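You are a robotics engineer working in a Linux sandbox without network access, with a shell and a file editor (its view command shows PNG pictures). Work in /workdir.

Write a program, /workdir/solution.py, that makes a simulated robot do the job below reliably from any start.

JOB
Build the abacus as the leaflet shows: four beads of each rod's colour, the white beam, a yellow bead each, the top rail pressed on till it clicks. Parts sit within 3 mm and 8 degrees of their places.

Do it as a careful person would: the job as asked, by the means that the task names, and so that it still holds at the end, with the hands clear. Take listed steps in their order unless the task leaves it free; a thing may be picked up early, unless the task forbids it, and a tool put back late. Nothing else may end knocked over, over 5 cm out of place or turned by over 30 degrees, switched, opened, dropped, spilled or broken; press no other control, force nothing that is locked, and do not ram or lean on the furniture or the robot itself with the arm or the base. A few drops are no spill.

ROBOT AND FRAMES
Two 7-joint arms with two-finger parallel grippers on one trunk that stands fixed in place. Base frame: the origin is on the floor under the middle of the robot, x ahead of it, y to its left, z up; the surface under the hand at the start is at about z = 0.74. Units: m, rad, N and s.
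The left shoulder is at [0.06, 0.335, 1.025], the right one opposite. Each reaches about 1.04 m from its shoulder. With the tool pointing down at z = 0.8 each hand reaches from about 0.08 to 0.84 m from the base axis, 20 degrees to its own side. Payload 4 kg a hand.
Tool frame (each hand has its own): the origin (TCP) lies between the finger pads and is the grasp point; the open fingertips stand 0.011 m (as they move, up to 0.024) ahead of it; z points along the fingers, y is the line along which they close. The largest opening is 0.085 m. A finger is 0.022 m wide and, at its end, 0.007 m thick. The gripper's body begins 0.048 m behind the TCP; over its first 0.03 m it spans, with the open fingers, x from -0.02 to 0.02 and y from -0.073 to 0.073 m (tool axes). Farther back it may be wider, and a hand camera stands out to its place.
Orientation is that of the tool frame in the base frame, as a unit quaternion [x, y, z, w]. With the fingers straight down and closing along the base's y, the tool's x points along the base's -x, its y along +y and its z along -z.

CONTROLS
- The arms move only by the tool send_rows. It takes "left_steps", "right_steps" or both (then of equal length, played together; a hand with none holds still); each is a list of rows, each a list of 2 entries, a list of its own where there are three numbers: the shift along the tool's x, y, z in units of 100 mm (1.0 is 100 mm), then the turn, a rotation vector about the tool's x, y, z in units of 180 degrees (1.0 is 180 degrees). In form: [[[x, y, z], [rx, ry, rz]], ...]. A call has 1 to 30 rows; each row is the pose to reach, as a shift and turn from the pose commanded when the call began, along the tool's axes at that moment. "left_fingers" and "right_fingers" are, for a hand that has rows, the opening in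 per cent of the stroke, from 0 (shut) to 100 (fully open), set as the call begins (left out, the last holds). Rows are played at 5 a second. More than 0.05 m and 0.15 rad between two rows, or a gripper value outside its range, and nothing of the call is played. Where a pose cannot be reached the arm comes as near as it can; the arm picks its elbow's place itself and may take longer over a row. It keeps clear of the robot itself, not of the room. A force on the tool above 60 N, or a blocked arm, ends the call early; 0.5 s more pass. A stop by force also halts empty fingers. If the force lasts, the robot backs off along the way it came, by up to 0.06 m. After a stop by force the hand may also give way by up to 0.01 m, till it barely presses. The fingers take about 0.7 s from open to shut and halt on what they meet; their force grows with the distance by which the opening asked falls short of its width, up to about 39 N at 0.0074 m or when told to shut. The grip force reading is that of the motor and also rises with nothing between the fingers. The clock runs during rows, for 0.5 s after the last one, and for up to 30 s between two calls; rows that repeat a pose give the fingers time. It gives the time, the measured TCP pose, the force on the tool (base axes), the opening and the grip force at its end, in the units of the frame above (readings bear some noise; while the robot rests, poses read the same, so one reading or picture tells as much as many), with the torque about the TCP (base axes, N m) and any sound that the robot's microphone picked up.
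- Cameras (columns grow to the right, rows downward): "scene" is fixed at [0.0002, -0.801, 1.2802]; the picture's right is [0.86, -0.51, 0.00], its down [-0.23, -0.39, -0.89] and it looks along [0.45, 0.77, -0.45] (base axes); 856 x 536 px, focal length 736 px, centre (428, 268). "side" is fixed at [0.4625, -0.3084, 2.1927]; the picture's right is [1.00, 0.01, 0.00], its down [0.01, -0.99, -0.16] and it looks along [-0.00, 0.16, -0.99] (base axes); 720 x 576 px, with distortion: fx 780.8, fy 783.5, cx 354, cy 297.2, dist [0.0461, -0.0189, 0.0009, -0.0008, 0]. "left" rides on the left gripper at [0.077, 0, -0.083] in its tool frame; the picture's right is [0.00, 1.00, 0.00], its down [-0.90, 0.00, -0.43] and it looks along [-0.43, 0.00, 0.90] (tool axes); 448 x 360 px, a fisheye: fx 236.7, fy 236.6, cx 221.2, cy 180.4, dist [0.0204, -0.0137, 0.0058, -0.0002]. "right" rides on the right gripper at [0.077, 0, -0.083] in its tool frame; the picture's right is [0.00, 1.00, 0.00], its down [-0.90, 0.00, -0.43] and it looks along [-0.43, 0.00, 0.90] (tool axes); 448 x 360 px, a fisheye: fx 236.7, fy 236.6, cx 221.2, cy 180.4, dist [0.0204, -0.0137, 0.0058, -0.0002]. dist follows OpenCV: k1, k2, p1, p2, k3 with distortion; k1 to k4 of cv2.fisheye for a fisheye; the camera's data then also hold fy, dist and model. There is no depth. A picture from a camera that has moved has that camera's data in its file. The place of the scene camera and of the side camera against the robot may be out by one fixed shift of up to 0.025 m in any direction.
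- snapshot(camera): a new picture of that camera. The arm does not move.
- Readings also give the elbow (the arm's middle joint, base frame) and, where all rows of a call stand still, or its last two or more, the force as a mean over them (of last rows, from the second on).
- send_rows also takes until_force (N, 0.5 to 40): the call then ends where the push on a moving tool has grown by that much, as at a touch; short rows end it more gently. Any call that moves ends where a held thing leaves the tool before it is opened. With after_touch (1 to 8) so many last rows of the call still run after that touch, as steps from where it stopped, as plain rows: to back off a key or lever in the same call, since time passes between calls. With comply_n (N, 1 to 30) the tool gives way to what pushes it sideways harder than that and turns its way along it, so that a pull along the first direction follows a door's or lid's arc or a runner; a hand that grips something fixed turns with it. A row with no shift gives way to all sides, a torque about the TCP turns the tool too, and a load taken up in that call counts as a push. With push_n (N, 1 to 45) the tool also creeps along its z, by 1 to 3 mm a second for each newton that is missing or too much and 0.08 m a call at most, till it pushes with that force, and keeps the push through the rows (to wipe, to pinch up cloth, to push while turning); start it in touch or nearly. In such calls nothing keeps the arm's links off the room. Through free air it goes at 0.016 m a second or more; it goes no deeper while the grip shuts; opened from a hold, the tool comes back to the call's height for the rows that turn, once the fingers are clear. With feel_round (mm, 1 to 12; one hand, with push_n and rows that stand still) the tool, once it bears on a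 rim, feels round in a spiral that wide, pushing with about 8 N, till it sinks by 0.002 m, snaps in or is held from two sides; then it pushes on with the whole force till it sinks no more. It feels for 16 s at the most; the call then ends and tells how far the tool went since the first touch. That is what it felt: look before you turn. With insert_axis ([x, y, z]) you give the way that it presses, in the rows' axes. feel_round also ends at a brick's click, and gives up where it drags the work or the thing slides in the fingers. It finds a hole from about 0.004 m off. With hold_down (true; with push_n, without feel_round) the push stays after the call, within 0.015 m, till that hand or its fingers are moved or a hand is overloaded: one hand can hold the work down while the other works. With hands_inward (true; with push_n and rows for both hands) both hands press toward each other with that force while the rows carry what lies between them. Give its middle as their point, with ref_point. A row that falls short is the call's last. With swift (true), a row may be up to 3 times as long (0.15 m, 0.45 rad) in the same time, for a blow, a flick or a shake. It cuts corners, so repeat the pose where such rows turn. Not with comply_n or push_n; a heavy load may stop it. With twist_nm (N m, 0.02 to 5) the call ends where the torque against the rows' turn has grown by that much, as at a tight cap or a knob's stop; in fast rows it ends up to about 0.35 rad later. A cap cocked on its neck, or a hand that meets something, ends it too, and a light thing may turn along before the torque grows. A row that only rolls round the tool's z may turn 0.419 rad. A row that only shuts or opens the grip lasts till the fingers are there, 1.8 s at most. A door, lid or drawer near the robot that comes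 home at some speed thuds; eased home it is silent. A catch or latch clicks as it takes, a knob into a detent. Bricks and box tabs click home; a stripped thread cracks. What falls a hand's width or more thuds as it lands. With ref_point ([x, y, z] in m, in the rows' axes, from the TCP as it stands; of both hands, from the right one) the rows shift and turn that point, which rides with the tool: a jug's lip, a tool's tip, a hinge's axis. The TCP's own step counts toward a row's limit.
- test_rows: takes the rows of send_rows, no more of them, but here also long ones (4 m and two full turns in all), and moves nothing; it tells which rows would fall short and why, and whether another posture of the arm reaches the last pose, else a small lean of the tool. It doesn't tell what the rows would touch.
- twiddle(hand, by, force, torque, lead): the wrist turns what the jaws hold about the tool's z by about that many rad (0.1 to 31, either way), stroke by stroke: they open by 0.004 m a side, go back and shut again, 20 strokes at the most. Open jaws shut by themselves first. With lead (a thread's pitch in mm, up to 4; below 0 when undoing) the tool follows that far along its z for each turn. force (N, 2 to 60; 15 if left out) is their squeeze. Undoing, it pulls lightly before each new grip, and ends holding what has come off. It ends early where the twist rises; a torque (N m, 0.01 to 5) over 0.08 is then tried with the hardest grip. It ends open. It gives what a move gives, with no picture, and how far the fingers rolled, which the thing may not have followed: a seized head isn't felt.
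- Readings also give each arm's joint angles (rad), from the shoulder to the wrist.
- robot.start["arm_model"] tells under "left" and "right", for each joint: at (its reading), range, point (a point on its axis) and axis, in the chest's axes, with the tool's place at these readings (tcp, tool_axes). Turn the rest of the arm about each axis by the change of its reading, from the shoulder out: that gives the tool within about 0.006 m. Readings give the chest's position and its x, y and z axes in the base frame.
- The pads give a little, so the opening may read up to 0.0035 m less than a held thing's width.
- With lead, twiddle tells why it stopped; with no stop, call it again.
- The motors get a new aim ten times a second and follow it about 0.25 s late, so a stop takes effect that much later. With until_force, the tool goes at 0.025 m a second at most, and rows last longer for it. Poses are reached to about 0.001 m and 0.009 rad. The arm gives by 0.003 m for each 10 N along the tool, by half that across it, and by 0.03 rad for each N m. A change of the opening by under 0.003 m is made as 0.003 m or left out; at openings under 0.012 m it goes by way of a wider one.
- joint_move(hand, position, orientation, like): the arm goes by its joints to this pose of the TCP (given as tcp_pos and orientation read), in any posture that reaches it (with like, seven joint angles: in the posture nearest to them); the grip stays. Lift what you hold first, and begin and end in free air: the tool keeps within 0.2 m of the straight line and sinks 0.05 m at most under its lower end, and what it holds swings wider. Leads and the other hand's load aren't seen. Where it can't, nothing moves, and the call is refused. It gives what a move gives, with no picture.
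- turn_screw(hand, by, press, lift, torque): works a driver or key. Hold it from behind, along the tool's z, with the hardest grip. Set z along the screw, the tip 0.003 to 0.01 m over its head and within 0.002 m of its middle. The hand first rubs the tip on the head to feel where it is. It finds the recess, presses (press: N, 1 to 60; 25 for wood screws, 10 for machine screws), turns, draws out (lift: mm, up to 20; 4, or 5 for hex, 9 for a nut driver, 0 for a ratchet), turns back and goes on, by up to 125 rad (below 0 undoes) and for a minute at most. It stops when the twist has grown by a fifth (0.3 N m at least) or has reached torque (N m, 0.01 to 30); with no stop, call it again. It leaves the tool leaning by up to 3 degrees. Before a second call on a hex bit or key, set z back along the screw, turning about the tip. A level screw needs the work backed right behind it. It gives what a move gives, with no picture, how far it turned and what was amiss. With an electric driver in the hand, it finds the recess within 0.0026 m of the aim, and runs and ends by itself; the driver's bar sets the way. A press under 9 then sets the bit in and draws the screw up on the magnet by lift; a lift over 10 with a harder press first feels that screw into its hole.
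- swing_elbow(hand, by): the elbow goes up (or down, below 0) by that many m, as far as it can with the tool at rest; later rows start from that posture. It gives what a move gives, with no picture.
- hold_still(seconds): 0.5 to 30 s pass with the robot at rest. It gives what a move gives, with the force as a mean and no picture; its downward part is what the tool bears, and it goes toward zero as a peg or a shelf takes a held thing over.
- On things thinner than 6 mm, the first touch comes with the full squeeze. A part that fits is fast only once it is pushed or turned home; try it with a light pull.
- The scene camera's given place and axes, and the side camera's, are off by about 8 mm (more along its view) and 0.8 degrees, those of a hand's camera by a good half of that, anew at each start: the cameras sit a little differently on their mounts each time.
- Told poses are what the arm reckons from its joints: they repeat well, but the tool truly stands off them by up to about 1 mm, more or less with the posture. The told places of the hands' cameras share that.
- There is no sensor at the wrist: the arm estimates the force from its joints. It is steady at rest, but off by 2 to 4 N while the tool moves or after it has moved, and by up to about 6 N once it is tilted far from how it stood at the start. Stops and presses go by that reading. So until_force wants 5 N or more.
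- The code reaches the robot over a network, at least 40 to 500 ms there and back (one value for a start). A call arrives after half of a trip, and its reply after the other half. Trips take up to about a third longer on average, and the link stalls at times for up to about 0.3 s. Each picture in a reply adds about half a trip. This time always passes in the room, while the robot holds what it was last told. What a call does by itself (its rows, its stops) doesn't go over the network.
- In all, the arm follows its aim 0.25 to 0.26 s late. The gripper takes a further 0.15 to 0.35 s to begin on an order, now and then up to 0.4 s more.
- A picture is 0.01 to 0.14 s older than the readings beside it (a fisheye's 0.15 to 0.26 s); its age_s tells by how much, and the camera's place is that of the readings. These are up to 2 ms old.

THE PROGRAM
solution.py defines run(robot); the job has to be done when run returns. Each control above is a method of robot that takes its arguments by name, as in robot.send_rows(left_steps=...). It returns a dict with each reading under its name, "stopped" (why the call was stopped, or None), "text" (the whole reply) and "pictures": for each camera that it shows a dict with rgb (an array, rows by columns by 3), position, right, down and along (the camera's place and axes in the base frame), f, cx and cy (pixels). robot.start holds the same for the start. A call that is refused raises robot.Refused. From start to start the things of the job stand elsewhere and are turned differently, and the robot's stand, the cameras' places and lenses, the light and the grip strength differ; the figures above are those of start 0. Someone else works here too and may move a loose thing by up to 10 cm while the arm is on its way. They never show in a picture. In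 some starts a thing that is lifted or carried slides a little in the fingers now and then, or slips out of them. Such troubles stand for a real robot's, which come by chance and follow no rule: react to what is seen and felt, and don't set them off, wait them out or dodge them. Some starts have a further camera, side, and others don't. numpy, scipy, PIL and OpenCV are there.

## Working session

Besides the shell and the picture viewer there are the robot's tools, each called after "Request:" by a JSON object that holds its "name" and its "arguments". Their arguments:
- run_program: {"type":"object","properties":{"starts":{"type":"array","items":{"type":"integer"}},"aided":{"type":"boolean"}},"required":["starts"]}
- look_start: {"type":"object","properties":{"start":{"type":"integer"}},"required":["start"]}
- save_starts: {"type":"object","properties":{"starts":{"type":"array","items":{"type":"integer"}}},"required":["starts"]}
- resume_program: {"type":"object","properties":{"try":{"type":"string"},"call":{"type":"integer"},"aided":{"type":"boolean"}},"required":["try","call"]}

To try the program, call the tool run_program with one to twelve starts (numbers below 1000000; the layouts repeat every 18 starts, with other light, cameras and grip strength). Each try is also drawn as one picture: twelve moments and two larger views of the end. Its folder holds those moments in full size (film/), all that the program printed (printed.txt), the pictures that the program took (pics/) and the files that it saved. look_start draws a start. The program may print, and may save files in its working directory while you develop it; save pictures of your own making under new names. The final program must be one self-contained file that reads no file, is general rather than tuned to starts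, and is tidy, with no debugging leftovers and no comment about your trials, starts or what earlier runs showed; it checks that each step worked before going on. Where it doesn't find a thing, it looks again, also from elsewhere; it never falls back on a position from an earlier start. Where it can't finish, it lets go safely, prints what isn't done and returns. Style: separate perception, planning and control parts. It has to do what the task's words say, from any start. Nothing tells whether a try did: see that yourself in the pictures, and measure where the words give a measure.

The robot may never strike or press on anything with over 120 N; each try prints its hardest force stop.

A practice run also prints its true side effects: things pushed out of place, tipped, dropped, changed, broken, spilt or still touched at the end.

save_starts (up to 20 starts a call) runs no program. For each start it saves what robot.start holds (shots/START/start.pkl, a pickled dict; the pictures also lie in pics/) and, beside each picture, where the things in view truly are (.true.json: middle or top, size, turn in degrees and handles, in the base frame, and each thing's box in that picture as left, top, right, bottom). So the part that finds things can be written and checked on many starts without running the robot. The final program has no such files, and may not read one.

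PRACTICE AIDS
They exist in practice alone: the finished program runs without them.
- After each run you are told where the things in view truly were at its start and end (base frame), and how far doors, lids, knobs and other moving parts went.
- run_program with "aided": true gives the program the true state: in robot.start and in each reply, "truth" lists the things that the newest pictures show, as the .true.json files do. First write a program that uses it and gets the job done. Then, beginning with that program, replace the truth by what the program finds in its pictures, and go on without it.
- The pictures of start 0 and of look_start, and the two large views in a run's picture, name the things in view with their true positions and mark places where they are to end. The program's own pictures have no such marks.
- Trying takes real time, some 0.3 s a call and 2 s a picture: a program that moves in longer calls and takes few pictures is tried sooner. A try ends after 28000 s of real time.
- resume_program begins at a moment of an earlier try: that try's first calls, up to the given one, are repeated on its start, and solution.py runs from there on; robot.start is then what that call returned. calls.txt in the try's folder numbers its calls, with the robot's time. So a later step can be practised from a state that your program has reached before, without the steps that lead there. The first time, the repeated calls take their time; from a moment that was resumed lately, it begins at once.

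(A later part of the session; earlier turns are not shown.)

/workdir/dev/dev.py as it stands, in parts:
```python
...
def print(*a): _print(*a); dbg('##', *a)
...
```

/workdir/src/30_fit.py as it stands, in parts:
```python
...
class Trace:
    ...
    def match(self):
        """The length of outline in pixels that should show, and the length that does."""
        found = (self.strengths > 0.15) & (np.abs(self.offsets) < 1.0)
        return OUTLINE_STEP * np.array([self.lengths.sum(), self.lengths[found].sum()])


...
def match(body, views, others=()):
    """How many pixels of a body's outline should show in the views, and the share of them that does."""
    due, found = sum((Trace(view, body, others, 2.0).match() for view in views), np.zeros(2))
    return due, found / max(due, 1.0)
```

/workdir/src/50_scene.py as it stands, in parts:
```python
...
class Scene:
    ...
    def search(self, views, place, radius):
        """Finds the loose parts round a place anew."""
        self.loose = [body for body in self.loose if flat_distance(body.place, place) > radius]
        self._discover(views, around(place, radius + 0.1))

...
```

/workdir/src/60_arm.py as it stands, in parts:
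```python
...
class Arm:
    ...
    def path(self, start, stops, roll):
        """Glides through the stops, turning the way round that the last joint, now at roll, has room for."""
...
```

Request:
{"name": "run_program", "arguments": {"starts": [34,35,36,37,38,39,40,42]}}

```text
start 34: the program ran to its end; ended at 740 s after 349 calls; force stops 0; side effects: none; picture: runs/022_start34/film.png
truly, at the start (base frame, m): abacus base middle [0.546, -0.101, 0.824], turned 31.0 degrees; red bead middle [0.72, 0.324, 0.753], turned -77.0 degrees; red bead middle [0.588, 0.287, 0.757], turned -141.0 degrees; red bead middle [0.573, 0.053, 0.752], turned -84.0 degrees; red bead middle [0.6, -0.268, 0.757], turned 24.0 degrees; yellow bead middle [0.654, 0.281, 0.757], turned 114.0 degrees; blue bead middle [0.705, 0.211, 0.757], turned -29.0 degrees; blue bead middle [0.767, 0.219, 0.757], turned -14.0 degrees; blue bead middle [0.355, 0.301, 0.749], turned 116.0 degrees; blue bead middle [0.533, -0.262, 0.757], turned 13.0 degrees; yellow bead middle [0.541, 0.162, 0.757], turned -48.0 degrees; green bead middle [0.725, -0.406, 0.757], turned -26.0 degrees; green bead middle [0.381, 0.195, 0.749], turned 55.0 degrees; green bead middle [0.584, -0.431, 0.757], turned -90.0 degrees; green bead middle [0.354, -0.344, 0.749], turned -124.0 degrees; yellow bead middle [0.505, -0.473, 0.757], turned -102.0 degrees
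truly, at the end (base frame, m): abacus base middle [0.546, -0.101, 0.824], turned 30.0 degrees; red bead middle [0.507, -0.124, 0.829], turned -158.0 degrees; red bead middle [0.508, -0.124, 0.793], turned -102.0 degrees; red bead middle [0.507, -0.124, 0.811], turned -122.0 degrees; red bead middle [0.507, -0.124, 0.775], turned 35.0 degrees; yellow bead middle [0.545, -0.101, 0.875], turned 144.0 degrees; blue bead middle [0.546, -0.101, 0.793], turned 3.0 degrees; blue bead middle [0.546, -0.101, 0.811], turned -28.0 degrees; blue bead middle [0.546, -0.101, 0.829], turned -37.0 degrees; blue bead middle [0.546, -0.101, 0.775], turned 43.0 degrees; yellow bead middle [0.585, -0.079, 0.875], turned 89.0 degrees; green bead middle [0.584, -0.079, 0.775], turned 8.0 degrees; green bead middle [0.584, -0.078, 0.811], turned 53.0 degrees; green bead middle [0.584, -0.078, 0.793], turned -89.0 degrees; green bead middle [0.585, -0.079, 0.829], turned -97.0 degrees; yellow bead middle [0.507, -0.124, 0.875], turned -102.0 degrees
yellow bead on the green rod: it does not show between the fingers.
The abacus is built.

start 35: the program ran to its end; ended at 693 s after 324 calls; force stops 0; side effects: none; picture: runs/022_start35/film.png
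truly, at the start (base frame, m): abacus base middle [0.585, 0.026, 0.824], turned -5.0 degrees; red bead middle [0.563, 0.354, 0.757], turned 156.0 degrees; red bead middle [0.635, 0.361, 0.757], turned -42.0 degrees; red bead middle [0.59, 0.199, 0.757], turned -86.0 degrees; red bead middle [0.602, -0.158, 0.757], turned 116.0 degrees; yellow bead middle [0.741, 0.404, 0.757], turned 29.0 degrees; blue bead middle [0.642, 0.274, 0.757], turned 177.0 degrees; blue bead middle [0.575, 0.278, 0.757], turned -3.0 degrees; blue bead middle [0.369, 0.324, 0.749], turned -157.0 degrees; blue bead middle [0.485, -0.225, 0.757], turned -67.0 degrees; yellow bead middle [0.428, 0.298, 0.749], turned 25.0 degrees; green bead middle [0.587, -0.229, 0.757], turned -10.0 degrees; green bead middle [0.406, 0.188, 0.749], turned 77.0 degrees; green bead middle [0.584, -0.348, 0.757], turned -22.0 degrees; green bead middle [0.511, -0.167, 0.757], turned -90.0 degrees; yellow bead middle [0.374, -0.186, 0.749], turned -155.0 degrees
truly, at the end (base frame, m): abacus base middle [0.585, 0.026, 0.824], turned -5.0 degrees; red bead middle [0.54, 0.03, 0.793], turned 151.0 degrees; red bead middle [0.54, 0.03, 0.811], turned -39.0 degrees; red bead middle [0.54, 0.03, 0.829], turned -84.0 degrees; red bead middle [0.54, 0.03, 0.775], turned 104.0 degrees; yellow bead middle [0.54, 0.03, 0.875], turned 24.0 degrees; blue bead middle [0.585, 0.027, 0.775], turned 168.0 degrees; blue bead middle [0.585, 0.026, 0.793], turned -17.0 degrees; blue bead middle [0.585, 0.026, 0.829], turned -131.0 degrees; blue bead middle [0.585, 0.027, 0.811], turned -81.0 degrees; yellow bead middle [0.585, 0.026, 0.875], turned 20.0 degrees; green bead middle [0.629, 0.023, 0.811], turned -12.0 degrees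; green bead middle [0.63, 0.022, 0.775], turned 71.0 degrees; green bead middle [0.629, 0.022, 0.793], turned -33.0 degrees; green bead middle [0.63, 0.023, 0.829], turned -94.0 degrees; yellow bead middle [0.629, 0.023, 0.875], turned -144.0 degrees
The abacus is built.

start 36: the program ran to its end; ended at 736 s after 337 calls; force stops 0; side effects: none; picture: runs/022_start36/film.png
truly, at the start (base frame, m): abacus base middle [0.559, -0.052, 0.824], turned 140.0 degrees; red bead middle [0.713, 0.164, 0.757], turned -18.0 degrees; red bead middle [0.755, 0.323, 0.757], turned 122.0 degrees; red bead middle [0.645, 0.195, 0.757], turned 174.0 degrees; red bead middle [0.57, -0.189, 0.757], turned 75.0 degrees; yellow bead middle [0.648, 0.357, 0.757], turned -90.0 degrees; blue bead middle [0.659, 0.262, 0.757], turned -15.0 degrees; blue bead middle [0.576, 0.164, 0.757], turned -146.0 degrees; blue bead middle [0.316, 0.163, 0.749], turned -53.0 degrees; blue bead middle [0.486, -0.188, 0.757], turned 1.0 degrees; yellow bead middle [0.546, 0.317, 0.757], turned -90.0 degrees; green bead middle [0.582, -0.295, 0.757], turned -90.0 degrees; green bead middle [0.51, 0.185, 0.757], turned 14.0 degrees; green bead middle [0.584, -0.432, 0.754], turned -100.0 degrees; green bead middle [0.373, -0.267, 0.749], turned -117.0 degrees; yellow bead middle [0.309, -0.236, 0.749], turned -106.0 degrees
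truly, at the end (base frame, m): abacus base middle [0.56, -0.053, 0.824], turned 141.0 degrees; red bead middle [0.594, -0.082, 0.793], turned 24.0 degrees; red bead middle [0.595, -0.082, 0.829], turned 104.0 degrees; red bead middle [0.594, -0.082, 0.811], turned -174.0 degrees; red bead middle [0.594, -0.082, 0.775], turned 28.0 degrees; yellow bead middle [0.595, -0.082, 0.875], turned -130.0 degrees; blue bead middle [0.559, -0.054, 0.793], turned -2.0 degrees; blue bead middle [0.56, -0.054, 0.775], turned -145.0 degrees; blue bead middle [0.56, -0.053, 0.829], turned -93.0 degrees; blue bead middle [0.56, -0.054, 0.811], turned -50.0 degrees; yellow bead middle [0.559, -0.053, 0.875], turned -85.0 degrees; green bead middle [0.525, -0.025, 0.793], turned -131.0 degrees; green bead middle [0.525, -0.025, 0.775], turned -27.0 degrees; green bead middle [0.525, -0.024, 0.829], turned -32.0 degrees; green bead middle [0.525, -0.024, 0.811], turned -136.0 degrees; yellow bead middle [0.525, -0.025, 0.875], turned -101.0 degrees
red bead 2: it does not show between the fingers.
The abacus is built.

start 37: the program ran to its end; ended at 708 s after 328 calls; force stops 0; side effects: none; picture: runs/022_start37/film.png
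truly, at the start (base frame, m): abacus base middle [0.57, -0.036, 0.824], turned -148.0 degrees; red bead middle [0.674, 0.157, 0.757], turned 1.0 degrees; red bead middle [0.805, 0.219, 0.757], turned 81.0 degrees; red bead middle [0.811, 0.289, 0.757], turned 55.0 degrees; red bead middle [0.615, -0.186, 0.757], turned 90.0 degrees; yellow bead middle [0.786, 0.374, 0.753], turned -12.0 degrees; blue bead middle [0.628, 0.258, 0.757], turned 162.0 degrees; blue bead middle [0.788, 0.12, 0.757], turned -77.0 degrees; blue bead middle [0.417, 0.207, 0.749], turned 100.0 degrees; blue bead middle [0.565, -0.413, 0.757], turned 140.0 degrees; yellow bead middle [0.529, 0.338, 0.757], turned 71.0 degrees; green bead middle [0.613, -0.268, 0.757], turned 145.0 degrees; green bead middle [0.531, 0.164, 0.757], turned 36.0 degrees; green bead middle [0.643, -0.436, 0.752], turned -123.0 degrees; green bead middle [0.482, -0.255, 0.749], turned 74.0 degrees; yellow bead middle [0.451, -0.393, 0.749], turned 42.0 degrees
truly, at the end (base frame, m): abacus base middle [0.571, -0.036, 0.824], turned -148.0 degrees; red bead middle [0.609, -0.012, 0.793], turned 33.0 degrees; red bead middle [0.609, -0.012, 0.829], turned 159.0 degrees; red bead middle [0.609, -0.011, 0.811], turned 67.0 degrees; red bead middle [0.609, -0.012, 0.775], turned 133.0 degrees; yellow bead middle [0.532, -0.059, 0.875], turned -57.0 degrees; blue bead middle [0.571, -0.036, 0.793], turned -174.0 degrees; blue bead middle [0.571, -0.036, 0.829], turned -49.0 degrees; blue bead middle [0.571, -0.036, 0.811], turned 106.0 degrees; blue bead middle [0.571, -0.036, 0.775], turned 160.0 degrees; yellow bead middle [0.571, -0.035, 0.875], turned 103.0 degrees; green bead middle [0.532, -0.059, 0.775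], turned 178.0 degrees; green bead middle [0.533, -0.06, 0.811], turned 68.0 degrees; green bead middle [0.532, -0.059, 0.829], turned -12.0 degrees; green bead middle [0.533, -0.059, 0.793], turned 74.0 degrees; yellow bead middle [0.609, -0.012, 0.875], turned 44.0 degrees
The abacus is built.

start 38: the program ran to its end; ended at 708 s after 327 calls; force stops 0; side effects: none; picture: runs/022_start38/film.png
truly, at the start (base frame, m): abacus base middle [0.608, 0.019, 0.824], turned -167.0 degrees; red bead middle [0.76, 0.27, 0.757], turned -160.0 degrees; red bead middle [0.869, 0.354, 0.757], turned -103.0 degrees; red bead middle [0.7, 0.167, 0.757], turned -139.0 degrees; red bead middle [0.697, -0.129, 0.757], turned -154.0 degrees; yellow bead middle [0.748, 0.406, 0.757], turned 145.0 degrees; blue bead middle [0.847, 0.271, 0.757], turned 47.0 degrees; blue bead middle [0.688, 0.273, 0.757], turned 150.0 degrees; blue bead middle [0.618, 0.187, 0.757], turned -18.0 degrees; blue bead middle [0.611, -0.21, 0.757], turned 170.0 degrees; yellow bead middle [0.514, 0.206, 0.749], turned -30.0 degrees; green bead middle [0.686, -0.204, 0.757], turned 67.0 degrees; green bead middle [0.546, 0.284, 0.749], turned 51.0 degrees; green bead middle [0.696, -0.359, 0.757], turned 75.0 degrees; green bead middle [0.491, -0.314, 0.749], turned 121.0 degrees; yellow bead middle [0.532, -0.191, 0.749], turned -87.0 degrees
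truly, at the end (base frame, m): abacus base middle [0.609, 0.019, 0.824], turned -168.0 degrees; red bead middle [0.653, 0.029, 0.811], turned -158.0 degrees; red bead middle [0.653, 0.029, 0.829], turned -98.0 degrees; red bead middle [0.653, 0.029, 0.793], turned -130.0 degrees; red bead middle [0.653, 0.029, 0.775], turned -149.0 degrees; yellow bead middle [0.565, 0.009, 0.875], turned 157.0 degrees; blue bead middle [0.609, 0.019, 0.829], turned 64.0 degrees; blue bead middle [0.608, 0.019, 0.775], turned 146.0 degrees; blue bead middle [0.608, 0.019, 0.793], turned -22.0 degrees; blue bead middle [0.608, 0.019, 0.811], turned -176.0 degrees; yellow bead middle [0.652, 0.029, 0.875], turned -18.0 degrees; green bead middle [0.564, 0.01, 0.829], turned 5.0 degrees; green bead middle [0.564, 0.009, 0.793], turned 66.0 degrees; green bead middle [0.565, 0.01, 0.775], turned 86.0 degrees; green bead middle [0.565, 0.009, 0.811], turned 137.0 degrees; yellow bead middle [0.609, 0.019, 0.875], turned -75.0 degrees
yellow bead on the red rod: it met the tip of a rod.
The abacus is built.

start 39: the program ran to its end; ended at 690 s after 334 calls; force stops 0; side effects: none; picture: runs/022_start39/film.png
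truly, at the start (base frame, m): abacus base middle [0.556, -0.006, 0.824], turned -161.0 degrees; red bead middle [0.796, 0.25, 0.757], turned -112.0 degrees; red bead middle [0.768, 0.103, 0.752], turned -60.0 degrees; red bead middle [0.83, 0.316, 0.753], turned -120.0 degrees; red bead middle [0.622, -0.209, 0.757], turned -67.0 degrees; yellow bead middle [0.687, 0.132, 0.757], turned 134.0 degrees; blue bead middle [0.706, 0.243, 0.757], turned -11.0 degrees; blue bead middle [0.765, 0.182, 0.757], turned -123.0 degrees; blue bead middle [0.386, 0.203, 0.749], turned 53.0 degrees; blue bead middle [0.606, -0.444, 0.749], turned -71.0 degrees; yellow bead middle [0.533, 0.31, 0.757], turned -149.0 degrees; green bead middle [0.815, -0.293, 0.752], turned 100.0 degrees; green bead middle [0.554, 0.248, 0.757], turned 101.0 degrees; green bead middle [0.673, -0.263, 0.757], turned 98.0 degrees; green bead middle [0.474, -0.434, 0.749], turned 73.0 degrees; yellow bead middle [0.51, -0.24, 0.757], turned 155.0 degrees
truly, at the end (base frame, m): abacus base middle [0.556, -0.006, 0.824], turned -161.0 degrees; red bead middle [0.598, 0.009, 0.793], turned -89.0 degrees; red bead middle [0.598, 0.009, 0.811], turned 27.0 degrees; red bead middle [0.598, 0.009, 0.829], turned -90.0 degrees; red bead middle [0.598, 0.009, 0.775], turned -56.0 degrees; yellow bead middle [0.513, -0.021, 0.875], turned 152.0 degrees; blue bead middle [0.555, -0.006, 0.775], turned -3.0 degrees; blue bead middle [0.555, -0.006, 0.811], turned -119.0 degrees; blue bead middle [0.555, -0.006, 0.793], turned 60.0 degrees; blue bead middle [0.556, -0.005, 0.829], turned 41.0 degrees; yellow bead middle [0.598, 0.009, 0.875], turned -130.0 degrees; green bead middle [0.513, -0.02, 0.829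], turned 99.0 degrees; green bead middle [0.513, -0.021, 0.793], turned 102.0 degrees; green bead middle [0.513, -0.02, 0.811], turned 149.0 degrees; green bead middle [0.513, -0.021, 0.775], turned 79.0 degrees; yellow bead middle [0.556, -0.006, 0.875], turned 174.0 degrees
The abacus is built.

start 40: the program ran to its end; ended at 759 s after 344 calls; force stops 0; side effects: none; picture: runs/022_start40/film.png
truly, at the start (base frame, m): abacus base middle [0.561, -0.047, 0.824], turned -178.0 degrees; red bead middle [0.731, 0.106, 0.753], turned -109.0 degrees; red bead middle [0.792, 0.273, 0.757], turned 15.0 degrees; red bead middle [0.651, 0.273, 0.757], turned -11.0 degrees; red bead middle [0.596, -0.166, 0.753], turned -106.0 degrees; yellow bead middle [0.633, 0.334, 0.757], turned 140.0 degrees; blue bead middle [0.666, 0.12, 0.757], turned -19.0 degrees; blue bead middle [0.779, 0.377, 0.752], turned -71.0 degrees; blue bead middle [0.568, 0.312, 0.757], turned -76.0 degrees; blue bead middle [0.447, -0.193, 0.749], turned -126.0 degrees; yellow bead middle [0.401, 0.279, 0.749], turned 21.0 degrees; green bead middle [0.632, -0.295, 0.757], turned -90.0 degrees; green bead middle [0.46, 0.197, 0.749], turned 4.0 degrees; green bead middle [0.614, -0.361, 0.757], turned -54.0 degrees; green bead middle [0.376, -0.239, 0.749], turned -93.0 degrees; yellow bead middle [0.549, -0.236, 0.757], turned -44.0 degrees
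truly, at the end (base frame, m): abacus base middle [0.561, -0.047, 0.824], turned -178.0 degrees; red bead middle [0.606, -0.045, 0.811], turned -44.0 degrees; red bead middle [0.607, -0.045, 0.793], turned 23.0 degrees; red bead middle [0.606, -0.046, 0.775], turned 79.0 degrees; red bead middle [0.606, -0.046, 0.829], turned 140.0 degrees; yellow bead middle [0.562, -0.046, 0.875], turned 143.0 degrees; blue bead middle [0.561, -0.047, 0.811], turned 72.0 degrees; blue bead middle [0.561, -0.047, 0.829], turned -126.0 degrees; blue bead middle [0.561, -0.047, 0.793], turned -65.0 degrees; blue bead middle [0.561, -0.047, 0.775], turned -115.0 degrees; yellow bead middle [0.517, -0.048, 0.875], turned 23.0 degrees; green bead middle [0.516, -0.048, 0.775], turned -92.0 degrees; green bead middle [0.516, -0.048, 0.811], turned 10.0 degrees; green bead middle [0.517, -0.049, 0.793], turned -52.0 degrees; green bead middle [0.517, -0.048, 0.829], turned -90.0 degrees; yellow bead middle [0.606, -0.045, 0.875], turned -42.0 degrees
blue bead 3: it slipped out of the left hand.
The abacus is built.

start 42: the program ran to its end; ended at 990 s after 434 calls; force stops 0; side effects: none; picture: runs/022_start42/film.png
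truly, at the start (base frame, m): abacus base middle [0.587, 0.035, 0.824], turned -19.0 degrees; red bead middle [0.708, 0.149, 0.751], turned -45.0 degrees; red bead middle [0.641, 0.423, 0.753], turned 82.0 degrees; red bead middle [0.41, 0.025, 0.749], turned -7.0 degrees; red bead middle [0.75, -0.262, 0.757], turned 36.0 degrees; yellow bead middle [0.776, 0.423, 0.754], turned 180.0 degrees; blue bead middle [0.645, 0.155, 0.752], turned 149.0 degrees; blue bead middle [0.663, 0.27, 0.757], turned 179.0 degrees; blue bead middle [0.583, 0.226, 0.757], turned -43.0 degrees; blue bead middle [0.513, -0.352, 0.757], turned -43.0 degrees; yellow bead middle [0.578, 0.434, 0.749], turned 61.0 degrees; green bead middle [0.612, -0.384, 0.757], turned 84.0 degrees; green bead middle [0.364, 0.364, 0.749], turned -123.0 degrees; green bead middle [0.616, -0.321, 0.757], turned 85.0 degrees; green bead middle [0.528, -0.197, 0.757], turned -123.0 degrees; yellow bead middle [0.386, -0.215, 0.749], turned 138.0 degrees
truly, at the end (base frame, m): abacus base middle [0.587, 0.035, 0.824], turned -19.0 degrees; red bead middle [0.545, 0.049, 0.811], turned -65.0 degrees; red bead middle [0.545, 0.049, 0.829], turned -10.0 degrees; red bead middle [0.545, 0.049, 0.775], turned 78.0 degrees; red bead middle [0.545, 0.049, 0.793], turned 22.0 degrees; yellow bead middle [0.63, 0.021, 0.875], turned 100.0 degrees; blue bead middle [0.587, 0.035, 0.829], turned 65.0 degrees; blue bead middle [0.587, 0.035, 0.793], turned 175.0 degrees; blue bead middle [0.587, 0.035, 0.775], turned -41.0 degrees; blue bead middle [0.587, 0.035, 0.811], turned -67.0 degrees; yellow bead middle [0.545, 0.05, 0.875], turned -47.0 degrees; green bead middle [0.63, 0.02, 0.793], turned 78.0 degrees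; green bead middle [0.63, 0.021, 0.829], turned 105.0 degrees; green bead middle [0.63, 0.02, 0.775], turned 61.0 degrees; green bead middle [0.63, 0.021, 0.811], turned -135.0 degrees; yellow bead middle [0.587, 0.035, 0.875], turned 120.0 degrees
green bead 4: stopped in row 10 (left hand): the held thing left the tool; the commanded pose is now the measured one.
green bead 4: it slipped out of the left hand.
green bead 4: it does not show in its seat.
green bead 4: none that a hand can grip is known, looking again.
top rail: it slipped out of the right hand.
The abacus is built.
```

```bash
cd /workdir && grep -n -B22 -A14 "met the tip" runs/022_start38/debug.txt | cut -c1-260
```

```text
465-[253] send_rows left 8 {'left_fingers': 57.64705882352941} t 568.2 [0.5147, 0.2065, 0.9507] q [0.42, 0.47, 0.24, 1.57, -0.12, 1.12, -0.15] ey 0.256 w 0.0497 F [0.0, -0.7, -2.2] []
466-[254] snap left
467-    check_base 0.1s True [609.1  19.8 739.9] yaw -167.7 tilt 0.0 [466.47   0.85]
468-    review 0.3s n=4 yellow [514.8 208.  749. ] yaw -0.0 tilt 0.0
469-    choose_grip 0.2s left cost 0.52 open 0.049 yellow [514.8 208.  749. ] yaw -0.0 tilt 0.0 yaw/lean [180.   0.   0.   0.] hold [ 0.   0.  15.9] [0. 0.]
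470-[255] send_rows left 5 {'left_fingers': 57.64705882352941} t 570.6 [0.515, 0.2083, 0.8247] q [0.39, 0.65, 0.19, 1.73, -0.17, 0.78, -0.1] ey 0.2391 w 0.0497 F [-1.3, -1.2, -0.6] []
471-[256] snap left
472-    check_base 0.0s True [609.1  19.8 739.9] yaw -167.7 tilt 0.0 [297.08   0.35]
473-    review 0.4s n=4 yellow [514.6 207.3 749. ] yaw 0.0 tilt 0.0
474-    choose_grip 0.2s left cost 0.52 open 0.049 yellow [514.6 207.3 749. ] yaw 0.0 tilt 0.0 yaw/lean [180.   0.  -0.   0.] hold [ 0.   0.  15.9] [0. 0.]
475-[257] send_rows left 9 {'until_force': 9, 'left_fingers': 57.64705882352941} t 574.8 [0.5149, 0.2074, 0.7647] q [0.37, 0.76, 0.17, 1.77, -0.2, 0.63, -0.09] ey 0.2311 w 0.0497 F [0.0, -0.9, 0.8] []
476-[258] snap left
477-    still_there 0.0s True [514.5 207.2 749. ] yaw 0.0 tilt 0.0 [434.33   0.97]
478-[259] send_rows left 2 {'left_fingers': 0.0} t 576.7 [0.5148, 0.2074, 0.7647] q [0.37, 0.76, 0.17, 1.77, -0.2, 0.63, -0.09] ey 0.2311 w 0.036 F [0.0, -0.8, 1.1] []
479-[260] send_rows left 6 {} t 578.5 [0.5143, 0.2069, 0.8251] q [0.4, 0.65, 0.22, 1.74, -0.19, 0.78, -0.1] ey 0.235 w 0.036 F [-1.1, 1.4, -1.6] []
480-[261] send_rows left 12 {} t 581.5 [0.6527, 0.0289, 0.954] q [0.54, 0.98, 0.26, 0.58, -0.22, 1.6, -0.61] ey 0.155 w 0.036 F [-0.8, 1.0, -1.3] []
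481-[262] snap left
482-    find_in_hand 0.9s 0.91 [ 0.1 -0.4 15.4] axis [-0.1  0.1] [652.7  29.4 938.6] yaw -167.5 tilt 0.5
483-    check_base 0.1s True [608.7  20.6 740. ] yaw -167.7 tilt 0.1 [490.18   0.95]
484-    line_up 1.1s cost 0.53 lift 0 yaw/lean [-168.    0.   -0.    0.]
485-[263] send_rows left 18 {'until_force': 7} t 585.6 [0.6526, 0.0296, 0.928] q [0.54, 0.99, 0.26, 0.66, -0.22, 1.52, -0.6] ey 0.154 w 0.036 F [0.3, 0.8, -0.6] ['stopped in row 9 (left hand): the force on the tool changed by as much as was asked; the c']
486-[264] send_rows left 2 {} t 586.6 [0.653, 0.03, 0.955] q [0.53, 0.99, 0.26, 0.56, -0.22, 1.61, -0.61] ey 0.1561 w 0.036 F [1.0, -1.1, 1.1] []
487:## yellow bead on the red rod: it met the tip of a rod.
488-[265] send_rows left 2 {} t 587.7 [0.6528, 0.0296, 0.9548] q [0.53, 0.99, 0.26, 0.56, -0.22, 1.61, -0.61] ey 0.1561 w 0.036 F [1.0, -1.2, 1.1] []
489-[266] snap left
490-    find_in_hand 0.8s 0.90 [-0.  -0.5 16.1] axis [-0.2  0. ] [652.6  30.1 938.7] yaw -167.6 tilt 0.3
491-    check_base 0.1s True [609.1  20.4 740. ] yaw -167.7 tilt 0.0 [517.73   0.94]
492-    line_up 1.0s cost 0.56 lift 0 yaw/lean [-168.    0.   -0.    0.]
493-[267] send_rows left 18 {'until_force': 7} t 593.5 [0.6531, 0.0292, 0.8907] q [0.55, 1.01, 0.25, 0.73, -0.21, 1.43, -0.59] ey 0.1498 w 0.036 F [-1.0, 1.3, 0.8] []
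494-[268] send_rows left 2 {'left_fingers': 54.11764705882352} t 594.9 [0.6531, 0.0292, 0.8906] q [0.55, 1.01, 0.25, 0.73, -0.21, 1.43, -0.59] ey 0.1498 w 0.0464 F [-1.0, 1.3, 0.1] []
495-[269] send_rows left 3 {} t 596.0 [0.6527, 0.0291, 0.953] q [0.53, 0.98, 0.25, 0.58, -0.21, 1.59, -0.61] ey 0.1569 w 0.0464 F [-0.7, -2.0, -1.3] []
496-[270] send_rows left 4 {} t 597.5 [0.6314, 0.128, 0.9515] q [0.44, 0.79, 0.25, 0.99, -0.18, 1.38, -0.45] ey 0.2069 w 0.0464 F [1.7, 0.9, 0.3] []
497-[271] snap left
498-    check_base 0.1s True [610.1  19.9 740.2] yaw -167.8 tilt 0.1 [445.63   0.91]
499-    shows_seated 0.0s yellow bead on the red rod True 0.7
500-    choose_grip 0.7s right cost 0.25 open 0.049 yellow [ 532.8 -189.4  749. ] yaw 0.0 tilt 0.0 yaw/lean [180.   0.  -0.   0.] hold [ 0.   0.  15.9] [-0.  0.]
501-[272] send_rows left 12 {} t 601.5 [0.4205, 0.3607, 1.0589] q [0.16, 0.13, 0.28, 1.68, -0.04, 1.34, 0.13] ey 0.327 w 0.0464 F [-0.6, -1.0, -0.2] []
```

```bash
cd /workdir && grep -n -B16 -A4 "green bead 4: stopped" runs/022_start42/debug.txt | cut -c1-260; echo; grep -n -B18 -A14 "top rail: it slipped" runs/022_start42/debug.txt | cut -c1-260
```

```text
398-[221] send_rows left 5 {'left_fingers': 57.64705882352941} t 513.6 [0.3639, 0.3631, 0.9528] q [-0.14, 0.12, -0.04, 2.06, 0.01, 0.96, 0.1] ey 0.3423 w 0.0488 F [1.3, -0.7, -0.4] []
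399-[222] snap left
400-    check_base 0.0s True [587.4  34.9 739.9] yaw -18.7 tilt 0.0 [59.44  0.9 ]
401-    review 0.1s n=6 green [363.8 362.8 749. ] yaw 0.0 tilt 0.0
402-    choose_grip 0.1s left cost 1.28 open 0.049 green [363.8 362.8 749. ] yaw 0.0 tilt 0.0 yaw/lean [180.   0.  -0.   0.] hold [ 0.   0.  15.9] [0. 0.]
403-[223] send_rows left 5 {'left_fingers': 57.64705882352941} t 515.7 [0.3643, 0.3626, 0.8249] q [-0.13, 0.39, -0.03, 2.27, 0.02, 0.48, 0.09] ey 0.3568 w 0.0488 F [0.6, -0.6, 0.1] []
404-[224] snap left
405-    check_base 0.0s True [587.4  34.9 739.9] yaw -18.7 tilt 0.0 [0. 0.]
406-    review 0.3s n=6 green [363.8 363.2 749. ] yaw 0.0 tilt 0.0
407-    choose_grip 0.2s left cost 1.28 open 0.049 green [363.8 363.2 749. ] yaw 0.0 tilt 0.0 yaw/lean [180.   0.  -0.   0.] hold [ 0.   0.  15.9] [0. 0.]
408-[225] send_rows left 8 {'until_force': 9, 'left_fingers': 57.64705882352941} t 519.6 [0.3636, 0.3628, 0.7645] q [-0.12, 0.57, -0.01, 2.32, 0.03, 0.25, 0.08] ey 0.363 w 0.0488 F [0.4, -2.2, -1.3] []
409-[226] snap left
410-    still_there 0.1s True [363.7 363.5 749. ] yaw 0.1 tilt 0.0 [474.19   0.93]
411-[227] send_rows left 2 {'left_fingers': 0.0} t 522.1 [0.3638, 0.3628, 0.7648] q [-0.12, 0.57, -0.01, 2.32, 0.03, 0.25, 0.08] ey 0.363 w 0.0356 F [0.4, -2.1, -1.2] []
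412-[228] send_rows left 5 {} t 523.7 [0.3641, 0.3634, 0.8247] q [-0.14, 0.39, -0.03, 2.27, 0.02, 0.48, 0.09] ey 0.3569 w 0.0356 F [1.6, -2.3, -1.9] []
413-[229] send_rows left 18 {} t 526.2 [0.4816, 0.211, 0.9547] q [0.16, 0.41, -0.15, 1.66, 0.07, 1.09, -0.19] ey 0.3079 w 0.024 F [1.0, -0.1, -0.5] ['heard: thud', 'stopped in row 10 (left hand): the held thing left the tool; the commanded pose is now the']
414:## green bead 4: stopped in row 10 (left hand): the held thing left the tool; the commanded pose is now the measured one.
415-[230] send_rows left 9 {} t 528.9 [0.6298, 0.0198, 0.9548] q [0.45, 0.92, -0.16, 0.71, 0.13, 1.52, -0.22] ey 0.19 w 0.0 F [0.7, -1.9, 0.1] []
416-## green bead 4: it slipped out of the left hand.
417-[231] send_rows left 4 {} t 530.3 [0.6623, 0.1157, 0.9541] q [0.28, 0.9, -0.16, 0.76, 0.12, 1.5, -0.07] ey 0.243 w 0.0 F [-0.1, -1.3, -0.7] []
418-[232] snap left

650-    holes_show 0.0s 1 0.06
651-    holes_show 0.0s -1 0.20
652-    review 0.3s n=1 rail [ 829.1 -318.2  749. ] yaw 85.4 tilt 0.0
653-    choose_grip 0.3s right cost 10.70 open 0.039 rail [ 829.1 -318.2  749. ] yaw 85.4 tilt 0.0 yaw/lean [85. 12. -0.  0.] hold [-85.   -0.   21.1] [ -0. -12.]
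654-[372] send_rows right 5 {'right_fingers': 45.88235294117648} t 837.6 [0.8054, -0.402, 0.8276] q [-0.02, 1.13, 0.28, 0.69, -0.28, 1.14, -1.45] ey -0.342 w 0.0388 F [0.7, -1.0, 0.2] []
655-[373] snap right
656-    check_base 0.0s True [587.8  35.2 740. ] yaw -18.7 tilt 0.1 [0. 0.]
657-    holes_show 0.0s 1 0.03
658-    holes_show 0.0s -1 0.20
659-    review 0.4s n=1 rail [ 827.5 -318.7  749. ] yaw 84.9 tilt 0.0
660-    choose_grip 0.1s right cost 10.62 open 0.039 rail [ 827.5 -318.7  749. ] yaw 84.9 tilt 0.0 yaw/lean [85. 12. -0.  0.] hold [-85.    0.   21.1] [ -0. -12.]
661-[374] send_rows right 8 {'until_force': 9, 'right_fingers': 45.88235294117648} t 841.6 [0.8157, -0.4033, 0.7698] q [-0.02, 1.23, 0.27, 0.66, -0.29, 1.07, -1.45] ey -0.345 w 0.0388 F [0.4, -0.8, 0.7] []
662-[375] snap right
663-    still_there 0.0s True [ 827.7 -318.3  749. ] yaw 85.2 tilt 0.0 [527.22   0.64]
664-[376] send_rows right 2 {'right_fingers': 0.0} t 843.3 [0.8157, -0.4032, 0.7701] q [-0.02, 1.23, 0.27, 0.66, -0.29, 1.07, -1.45] ey -0.345 w 0.0272 F [0.5, -1.1, 1.4] []
665-[377] send_rows right 6 {} t 845.1 [0.8153, -0.4026, 0.8296] q [-0.03, 1.16, 0.28, 0.61, -0.28, 1.18, -1.46] ey -0.3462 w 0.0268 F [0.7, -0.5, -0.4] []
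666-[378] send_rows right 26 {} t 851.0 [0.6006, -0.1757, 0.9607] q [0.11, 0.73, -0.29, 1.09, 0.13, 1.4, 0.72] ey -0.3061 w 0.0268 F [-0.9, -1.7, -1.4] []
667-[379] send_rows right 15 {} t 853.0 [0.5376, -0.1042, 0.9605] q [0.18, 0.67, -0.49, 1.27, 0.3, 1.32, 1.29] ey -0.2899 w 0.0 F [0.3, -0.8, -1.7] ['heard: thud', 'stopped in row 8 (right hand): the held thing left the tool; the commanded pose is now the']
668:## top rail: it slipped out of the right hand.
669-[380] send_rows right 14 {} t 856.4 [0.4022, -0.1689, 0.9544] q [0.29, 0.28, -0.19, 1.85, 0.06, 1.02, -0.06] ey -0.3031 w 0.0 F [0.0, -0.6, -1.2] []
670-[381] send_rows right 2 {'right_fingers': 99.99999999999999} t 858.5 [0.4023, -0.1689, 0.9543] q [0.29, 0.28, -0.19, 1.85, 0.06, 1.02, -0.06] ey -0.3029 w 0.0852 F [0.3, -0.7, -1.2] []
671-[382] snap right
672-[383] send_rows right 15 {} t 862.4 [0.5683, -0.1667, 0.9417] q [0.42, 0.61, 0.2, 1.35, -0.12, 1.19, -1.33] ey -0.2359 w 0.0852 F [-0.4, -1.3, -0.7] []
673-[384] snap right
674-[385] send_rows right 14 {} t 866.0 [0.6005, -0.0738, 0.9423] q [0.37, 0.78, -0.17, 1.04, 0.12, 1.33, -0.07] ey -0.23 w 0.0852 F [0.5, -1.9, -1.1] []
675-[386] snap right
676-[387] send_rows right 14 {} t 869.7 [0.5072, -0.0412, 0.9415] q [0.26, 0.68, -0.56, 1.34, 0.36, 1.23, 1.18] ey -0.268 w 0.0852 F [0.3, -0.6, -0.8] []
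677-[388] snap right
678-    holes_show 0.0s 1 0.74
679-    holes_show 0.0s -1 0.20
680-    search 12.1s n=1 rail [ 594.3 -195.5  757. ] yaw 69.6 tilt 180.0
681-    choose_grip 0.6s right cost 4.13 open 0.039 rail [ 594.3 -195.5  757. ] yaw 69.6 tilt 180.0 yaw/lean [-110.   -0.   -0.    0.] hold [-10.   -0.   16.6] [ 0. -0.]
682-[389] send_rows right 9 {'right_fingers': 45.88235294117648} t 886.1 [0.5977, -0.1868, 0.9415] q [0.08, 0.7, -0.35, 1.24, 0.23, 1.25, 0.8] ey -0.3159 w 0.0392 F [0.7, -1.2, -1.9] []
```

```bash
cd /workdir && ls -d runs/*start6 runs/*start24 runs/*start42; for d in runs/*start6 runs/020_start24; do echo $d; grep -n -A16 "choose_grip.*rail" $d/debug.txt | grep -v holes_show | cut -c1-230 | tail -n +14 | head -24; done
```

```text
runs/014_start6
runs/020_start24
runs/022_start42
runs/014_start6
576-[315] snap right
577-    still_there 0.1s True [ 829.1 -317.9  749. ] yaw 85.0 tilt 0.0 [853.57   0.7 ]
578-[316] send_rows right 2 {'right_fingers': 0.0} t 697.5 [0.8171, -0.4022, 0.7704] q [-0.02, 1.23, 0.27, 0.66, -0.29, 1.07, -1.45] ey -0.345 w 0.0276 F [1.7, 1.1, 3.0] []
579-[317] send_rows right 5 {} t 699.2 [0.8174, -0.4027, 0.8304] q [-0.03, 1.17, 0.28, 0.59, -0.28, 1.19, -1.47] ey -0.346 w 0.0276 F [2.0, -0.5, -1.5] []
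580-    line_up 0.0s None
581-    resting 0.4s [334.4  35.  770.3] yaw 90.1 tilt 167.9
582-[318] send_rows right 25 {} t 705.4 [0.4083, -0.0355, 0.9605] q [0.28, 0.54, -0.47, 1.51, 0.04, 1.22, 0.35] ey -0.2779 w 0.0276 F [0.2, 0.1, 1.5] []
583-[319] send_rows right 5 {} t 707.1 [0.3334, 0.0343, 0.96] q [0.47, 0.6, -0.59, 1.45, 0.15, 1.3, 0.53] ey -0.2309 w 0.0276 F [1.3, -0.7, 1.7] []
584-[320] snap right
587-    find_in_hand 0.8s 0.86 [-85.1   0.2  22.6] axis [ -0.4 -12. ] [329.5 -50.7 937.5] yaw -89.9 tilt 0.7
588-    check_base 0.0s None [587.4  36.4 739.9] yaw -19.0 tilt 0.1 [242.23   0.37]
589-    review 0.1s n=2 
590-    resting 0.4s [334.2  35.3 770.3] yaw 90.3 tilt 167.9
--
595:    choose_grip 0.2s right cost 0.13 open 0.039 rail [330.1 -49.7 749. ] yaw -90.0 tilt 0.0 yaw/lean [-90.   0.   0.   0.] hold [-10.    0.   16.6] [0. 0.]
596-[325] send_rows right 6 {'right_fingers': 45.88235294117648} t 719.0 [0.3304, -0.0396, 0.953] q [0.4, 0.37, -0.56, 1.79, 0.22, 1.05, 0.53] ey -0.2789 w 0.0377 F [1.4, 0.9, -0.7] []
597-[326] snap right
598-    check_base 0.1s True [588.   35.6 740.1] yaw -18.3 tilt 0.0 [302.21   0.8 ]
601-    review 0.3s n=3 rail [330.7 -49.7 749. ] yaw -89.8 tilt 0.0
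602:    choose_grip 0.1s right cost 0.10 open 0.039 rail [330.7 -49.7 749. ] yaw -89.8 tilt 0.0 yaw/lean [-90.   0.   0.   0.] hold [-10.    0.   16.6] [0. 0.]
603-[327] send_rows right 5 {'right_fingers': 45.88235294117648} t 721.4 [0.3302, -0.0402, 0.8257] q [0.5, 0.58, -0.44, 1.97, 0.39, 0.68, 0.39] ey -0.2251 w 0.0377 F [0.3, 0.3, 1.7] []
604-[328] snap right
605-    check_base 0.0s None [588.   35.6 740.1] yaw -18.3 tilt 0.0 [78.63  0.31]
608-    review 0.4s n=3 rail [330.9 -49.8 749. ] yaw -89.9 tilt 0.0
runs/020_start24
621-[352] snap right
622-    still_there 0.1s True [ 829.6 -315.7  746.3] yaw 85.0 tilt 2.6 [771.52   0.79]
623-[353] send_rows right 2 {'right_fingers': 0.0} t 891.1 [0.8184, -0.401, 0.7702] q [0.04, 1.31, 0.67, 0.55, -0.72, 1.24, -1.35] ey -0.3199 w 0.0268 F [0.2, 3.2, 1.5] []
624-[354] send_rows right 6 {} t 893.2 [0.8177, -0.4012, 0.8297] q [0.03, 1.25, 0.68, 0.48, -0.69, 1.35, -1.39] ey -0.326 w 0.0268 F [-1.1, 0.8, -2.2] []
625-[355] send_rows right 27 {} t 895.9 [0.7568, -0.3628, 0.9669] q [0.09, 0.98, 0.65, 0.63, -0.64, 1.52, -0.94] ey -0.3049 w 0.0 F [1.5, 2.2, 0.0] ['stopped in row 9 (right hand): the held thing left the tool; the commanded pose 
626-## top rail: it slipped out of the right hand.
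627-[356] send_rows right 13 {} t 899.4 [0.6067, -0.357, 0.9538] q [0.21, 0.66, 0.49, 1.27, -0.31, 1.28, 0.24] ey -0.2819 w 0.0 F [2.6, 1.9, 0.6] []
628-[357] send_rows right 2 {'right_fingers': 99.99999999999999} t 901.6 [0.6063, -0.3566, 0.9543] q [0.22, 0.66, 0.49, 1.28, -0.31, 1.28, 0.24] ey -0.2812 w 0.0853 F [-2.4, 1.7, 1.2] []
629-[358] snap right
630-[359] send_rows right 15 {} t 906.1 [0.738, -0.4302, 0.9415] q [-0.03, 1.12, 0.7, 0.38, -0.62, 1.73, -1.33] ey -0.349 w 0.0853 F [0.5, 2.4, -0.1] []
631-[360] snap right
632-[361] send_rows right 14 {} t 910.3 [0.7435, -0.3617, 0.9421] q [0.06, 1.08, 0.56, 0.43, -0.49, 1.68, 0.13] ey -0.3142 w 0.0853 F [-0.2, 3.0, 0.3] []
633-[362] snap right
634-[363] send_rows right 14 {} t 914.6 [0.7436, -0.2937, 0.942] q [0.13, 1.08, 0.4, 0.42, -0.35, 1.66, 1.57] ey -0.2889 w 0.0853 F [0.3, 2.2, 0.5] []
635-[364] snap right
--
639:    choose_grip 0.4s right cost 4.24 open 0.031 rail [ 743.8 -295.3  761. ] yaw -77.8 tilt 90.0 yaw/lean [-78.   0.  -0.   0.] hold [-10.    0.   12.9] [ -0. -57.]
640-[365] send_rows right 3 {'right_fingers': 36.47058823529412} t 926.2 [0.7421, -0.2854, 0.9423] q [0.13, 1.08, 0.36, 0.42, -0.32, 1.67, 1.8] ey -0.2879 w 0.0312 F [0.6, -0.5, 1.9] []
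641-[366] snap right
642-    check_base 0.0s None [587.9  36.2 739.7] yaw -19.0 tilt 0.1 [0. 0.]
645-    review 0.3s n=4 rail [ 743.5 -295.   761. ] yaw -77.8 tilt 90.0
646:    choose_grip 0.2s right cost 4.20 open 0.031 rail [ 743.5 -295.   761. ] yaw -77.8 tilt 90.0 yaw/lean [-78.   0.   0.   0.] hold [-10.    0.   12.9] [  0. -57.]
647-[367] send_rows right 5 {'right_fingers': 36.47058823529412} t 929.0 [0.7412, -0.2851, 0.8334] q [0.18, 1.12, 0.38, 0.7, -0.35, 1.37, 1.85] ey -0.2701 w 0.0312 F [-0.4, 3.5, -0.6] []
648-[368] snap right
```

```bash
cd /workdir && cat > dev/t57.py <<'E'
"""Slips: time since closing, and the grips on bars."""
import glob,re,os
for d in sorted(glob.glob('/workdir/runs/0[12]*')):
    if not os.path.exists(d+'/debug.txt'): continue
    tc=None; g=''; out=[]; gone=False; bars=[]
    for l in open(d+'/debug.txt'):
        if 'choose_grip' in l: g=re.sub(r'\s+',' ',l)
        m=re.match(r'\[(\d+)\] send_rows.* t (\S+) .* w (\S+)',l)
        if m:
            if re.search(r"_fingers': 0.0\}",l) and float(m.group(3))>0.01:
                tc=float(m.group(2)); gone=False
                mm=re.search(r'(beam|rail).*yaw/lean (\[.*?\]) hold (.*)',g)
                if mm and (abs(float(mm.group(3).strip('[ ').split()[0]))>35 or abs(float(mm.group(2).strip('[] ').split()[1]))>3): bars.append(mm.group(1)+mm.group(2)+mm.group(3)+' w '+m.group(3))
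            if 'left the tool' in l and not gone: gone=True; out.append(f"{re.search(r'open .{5} (\w+)',g).group(1)} {float(m.group(2))-tc:.1f}s")
    if out or bars: print(os.path.basename(d),out,bars)
E
python dev/t57.py
```

```text
011_start1 ['green 3.7s'] []
011_start2 [] ['rail[-92. -12. 0. 0.][-10. 0. 19.6] [-0. 12.]  w 0.0275']
011_start4 ['beam 3.4s', 'rail 6.1s'] []
012_start4 [] ['rail[-152. 15. 7. 0.][-10. -0. 12.9] [ -0. -57.]  w 0.0166', 'rail[-152. 15. 7. 0.][-10. -0. 12.9] [ -0. -57.]  w 0.0259']
013_start4 [] ['rail[ 7. -12. 0. 0.][-50. 0. 21.1] [ 0. -12.]  w 0.0278', 'rail[ 7. -12. 0. 0.][-50. 0. 21.1] [ 0. -12.]  w 0.0166', 'rail[ 7. -12. 0. 0.][-50. 0. 21.1] [ 0. -12.]  w 0.0259']
014_start6 [] ['rail[85. 12. 0. 0.][-85. 0. 21.1] [ 0. -12.]  w 0.0276']
014_start7 ['green 4.8s'] []
016_start14 [] ['rail[104. 6. -0. 0.][-10. 0. 18.1] [-0. -6.]  w 0.0268']
016_start16 ['yellow 5.0s'] []
019_start7 ['beam 1.6s'] []
020_start20 [] ['rail[-92. -12. 0. 0.][-10. -0. 19.6] [-0. 12.]  w 0.0269']
020_start24 ['rail 4.8s'] ['rail[85. 10. -1. 0.][-85. -0. 25.6] [ 0. -12.]  w 0.0268']
020_start33 ['yellow 5.5s'] []
021_start30 ['blue 2.0s'] []
021_start32 [] ['rail[103. 6. -0. 0.][-10. 0. 18.1] [ 0. -6.]  w 0.0259']
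022_start38 [] ['rail[-92. -12. 0. 0.][-10. 0. 19.6] [-0. 12.]  w 0.0268']
022_start40 ['blue 3.9s'] []
022_start42 ['green 4.1s', 'rail 9.7s'] ['rail[85. 12. -0. 0.][-85. 0. 21.1] [ -0. -12.]  w 0.0272']
```

```bash
cd /workdir && for d in runs/021* runs/022*; do echo "$(basename $d) thuds: $(grep -c thud $d/debug.txt) snaps: $(grep -c 'snap.\]\|heard: [a-z, ]*snap\|heard: [a-z, ]*click' $d/debug.txt) max lift: $(grep -o 'lift [0-9]*' $d/debug.txt | cut -d' ' -f2 | sort -n | tail -1) pushes: $(grep -o "'push_n': [0-9]*" $d/debug.txt | cut -d' ' -f2 | tr '\n' ' ')"; done; grep -h -o "heard: [^']*" runs/02[12]*/debug.txt | sort | uniq -c; grep -n "check_base.*\|push_n\|as was asked" runs/022_start36/debug.txt | awk '{ if ($2=="check_base") { if ($(NF)+0>0.85) print $1,$5,$6,$7,$8,$9,$10 } else print substr($0,1,100) }' | tail -22
```

```text
021_start25 thuds: 0 snaps: 1 max lift: 73 pushes: 15 
021_start26 thuds: 0 snaps: 1 max lift: 73 pushes: 15 
021_start27 thuds: 0 snaps: 1 max lift: 73 pushes: 15 30 
021_start28 thuds: 0 snaps: 1 max lift: 73 pushes: 15 30 
021_start29 thuds: 0 snaps: 1 max lift: 73 pushes: 15 30 
021_start30 thuds: 0 snaps: 1 max lift: 73 pushes: 15 
021_start31 thuds: 0 snaps: 1 max lift: 73 pushes: 15 30 
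021_start32 thuds: 0 snaps: 1 max lift: 73 pushes: 15 
022_start34 thuds: 0 snaps: 1 max lift: 73 pushes: 15 
022_start35 thuds: 0 snaps: 1 max lift: 73 pushes: 15 30 
022_start36 thuds: 0 snaps: 1 max lift: 73 pushes: 15 
022_start37 thuds: 0 snaps: 1 max lift: 73 pushes: 15 
022_start38 thuds: 0 snaps: 1 max lift: 73 pushes: 15 30 
022_start39 thuds: 0 snaps: 1 max lift: 73 pushes: 15 30 
022_start40 thuds: 1 snaps: 1 max lift: 73 pushes: 15 30 
022_start42 thuds: 2 snaps: 1 max lift: 73 pushes: 15 30 
     16 heard: snap
      3 heard: thud
391: [559.9 -53.1 739.6] yaw 140.5 tilt
396: [559.9 -53.1 739.6] yaw 140.5 tilt
412: [559.6 -52.6 740.1] yaw 140.5 tilt
419: [559.6 -53.3 739.7] yaw 140.5 tilt
424: [559.6 -53.3 739.7] yaw 140.5 tilt
444: [560.1 -53.1 740.3] yaw 140.4 tilt
451: [560.3 -52.6 740. ] yaw 140.5
456: [560.3 -52.6 740. ] yaw 140.5
476: [560. -53.4 740. ] yaw 140.5
484: [560.2 -53.2 739.9] yaw 140.4 tilt
506: [561.2 -51.9 740.1] yaw 140.6 tilt
513: [560.1 -52.7 739.9] yaw 140.3 tilt
534: [560.1 -51.7 740. ] yaw 140.4
541: [559.7 -52.5 739.9] yaw 140.4 tilt
546: [559.7 -52.5 739.9] yaw 140.4 tilt
562: [559.8 -53.3 740.3] yaw 140.4 tilt
569: [559.9 -52.5 739.8] yaw 140.4 tilt
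599: [560.1 -53.6 739.9] yaw 140.3 tilt
602:[327] send_rows right 12 {'until_force': 7} t 715.1 [0.5674, -0.0596, 0.9251] q [0.69, 0.74, 0.4
607:[332] send_rows right 19 {'until_force': 6} t 725.9 [0.56, -0.0539, 0.9404] q [0.56, 0.7, 0.11, 
608:[333] send_rows right 8 {'push_n': 15} t 728.1 [0.56, -0.054, 0.9392] q [0.56, 0.7, 0.11, 1.19, 
612: [560.1 -53.7 740. ] yaw 140.4
```

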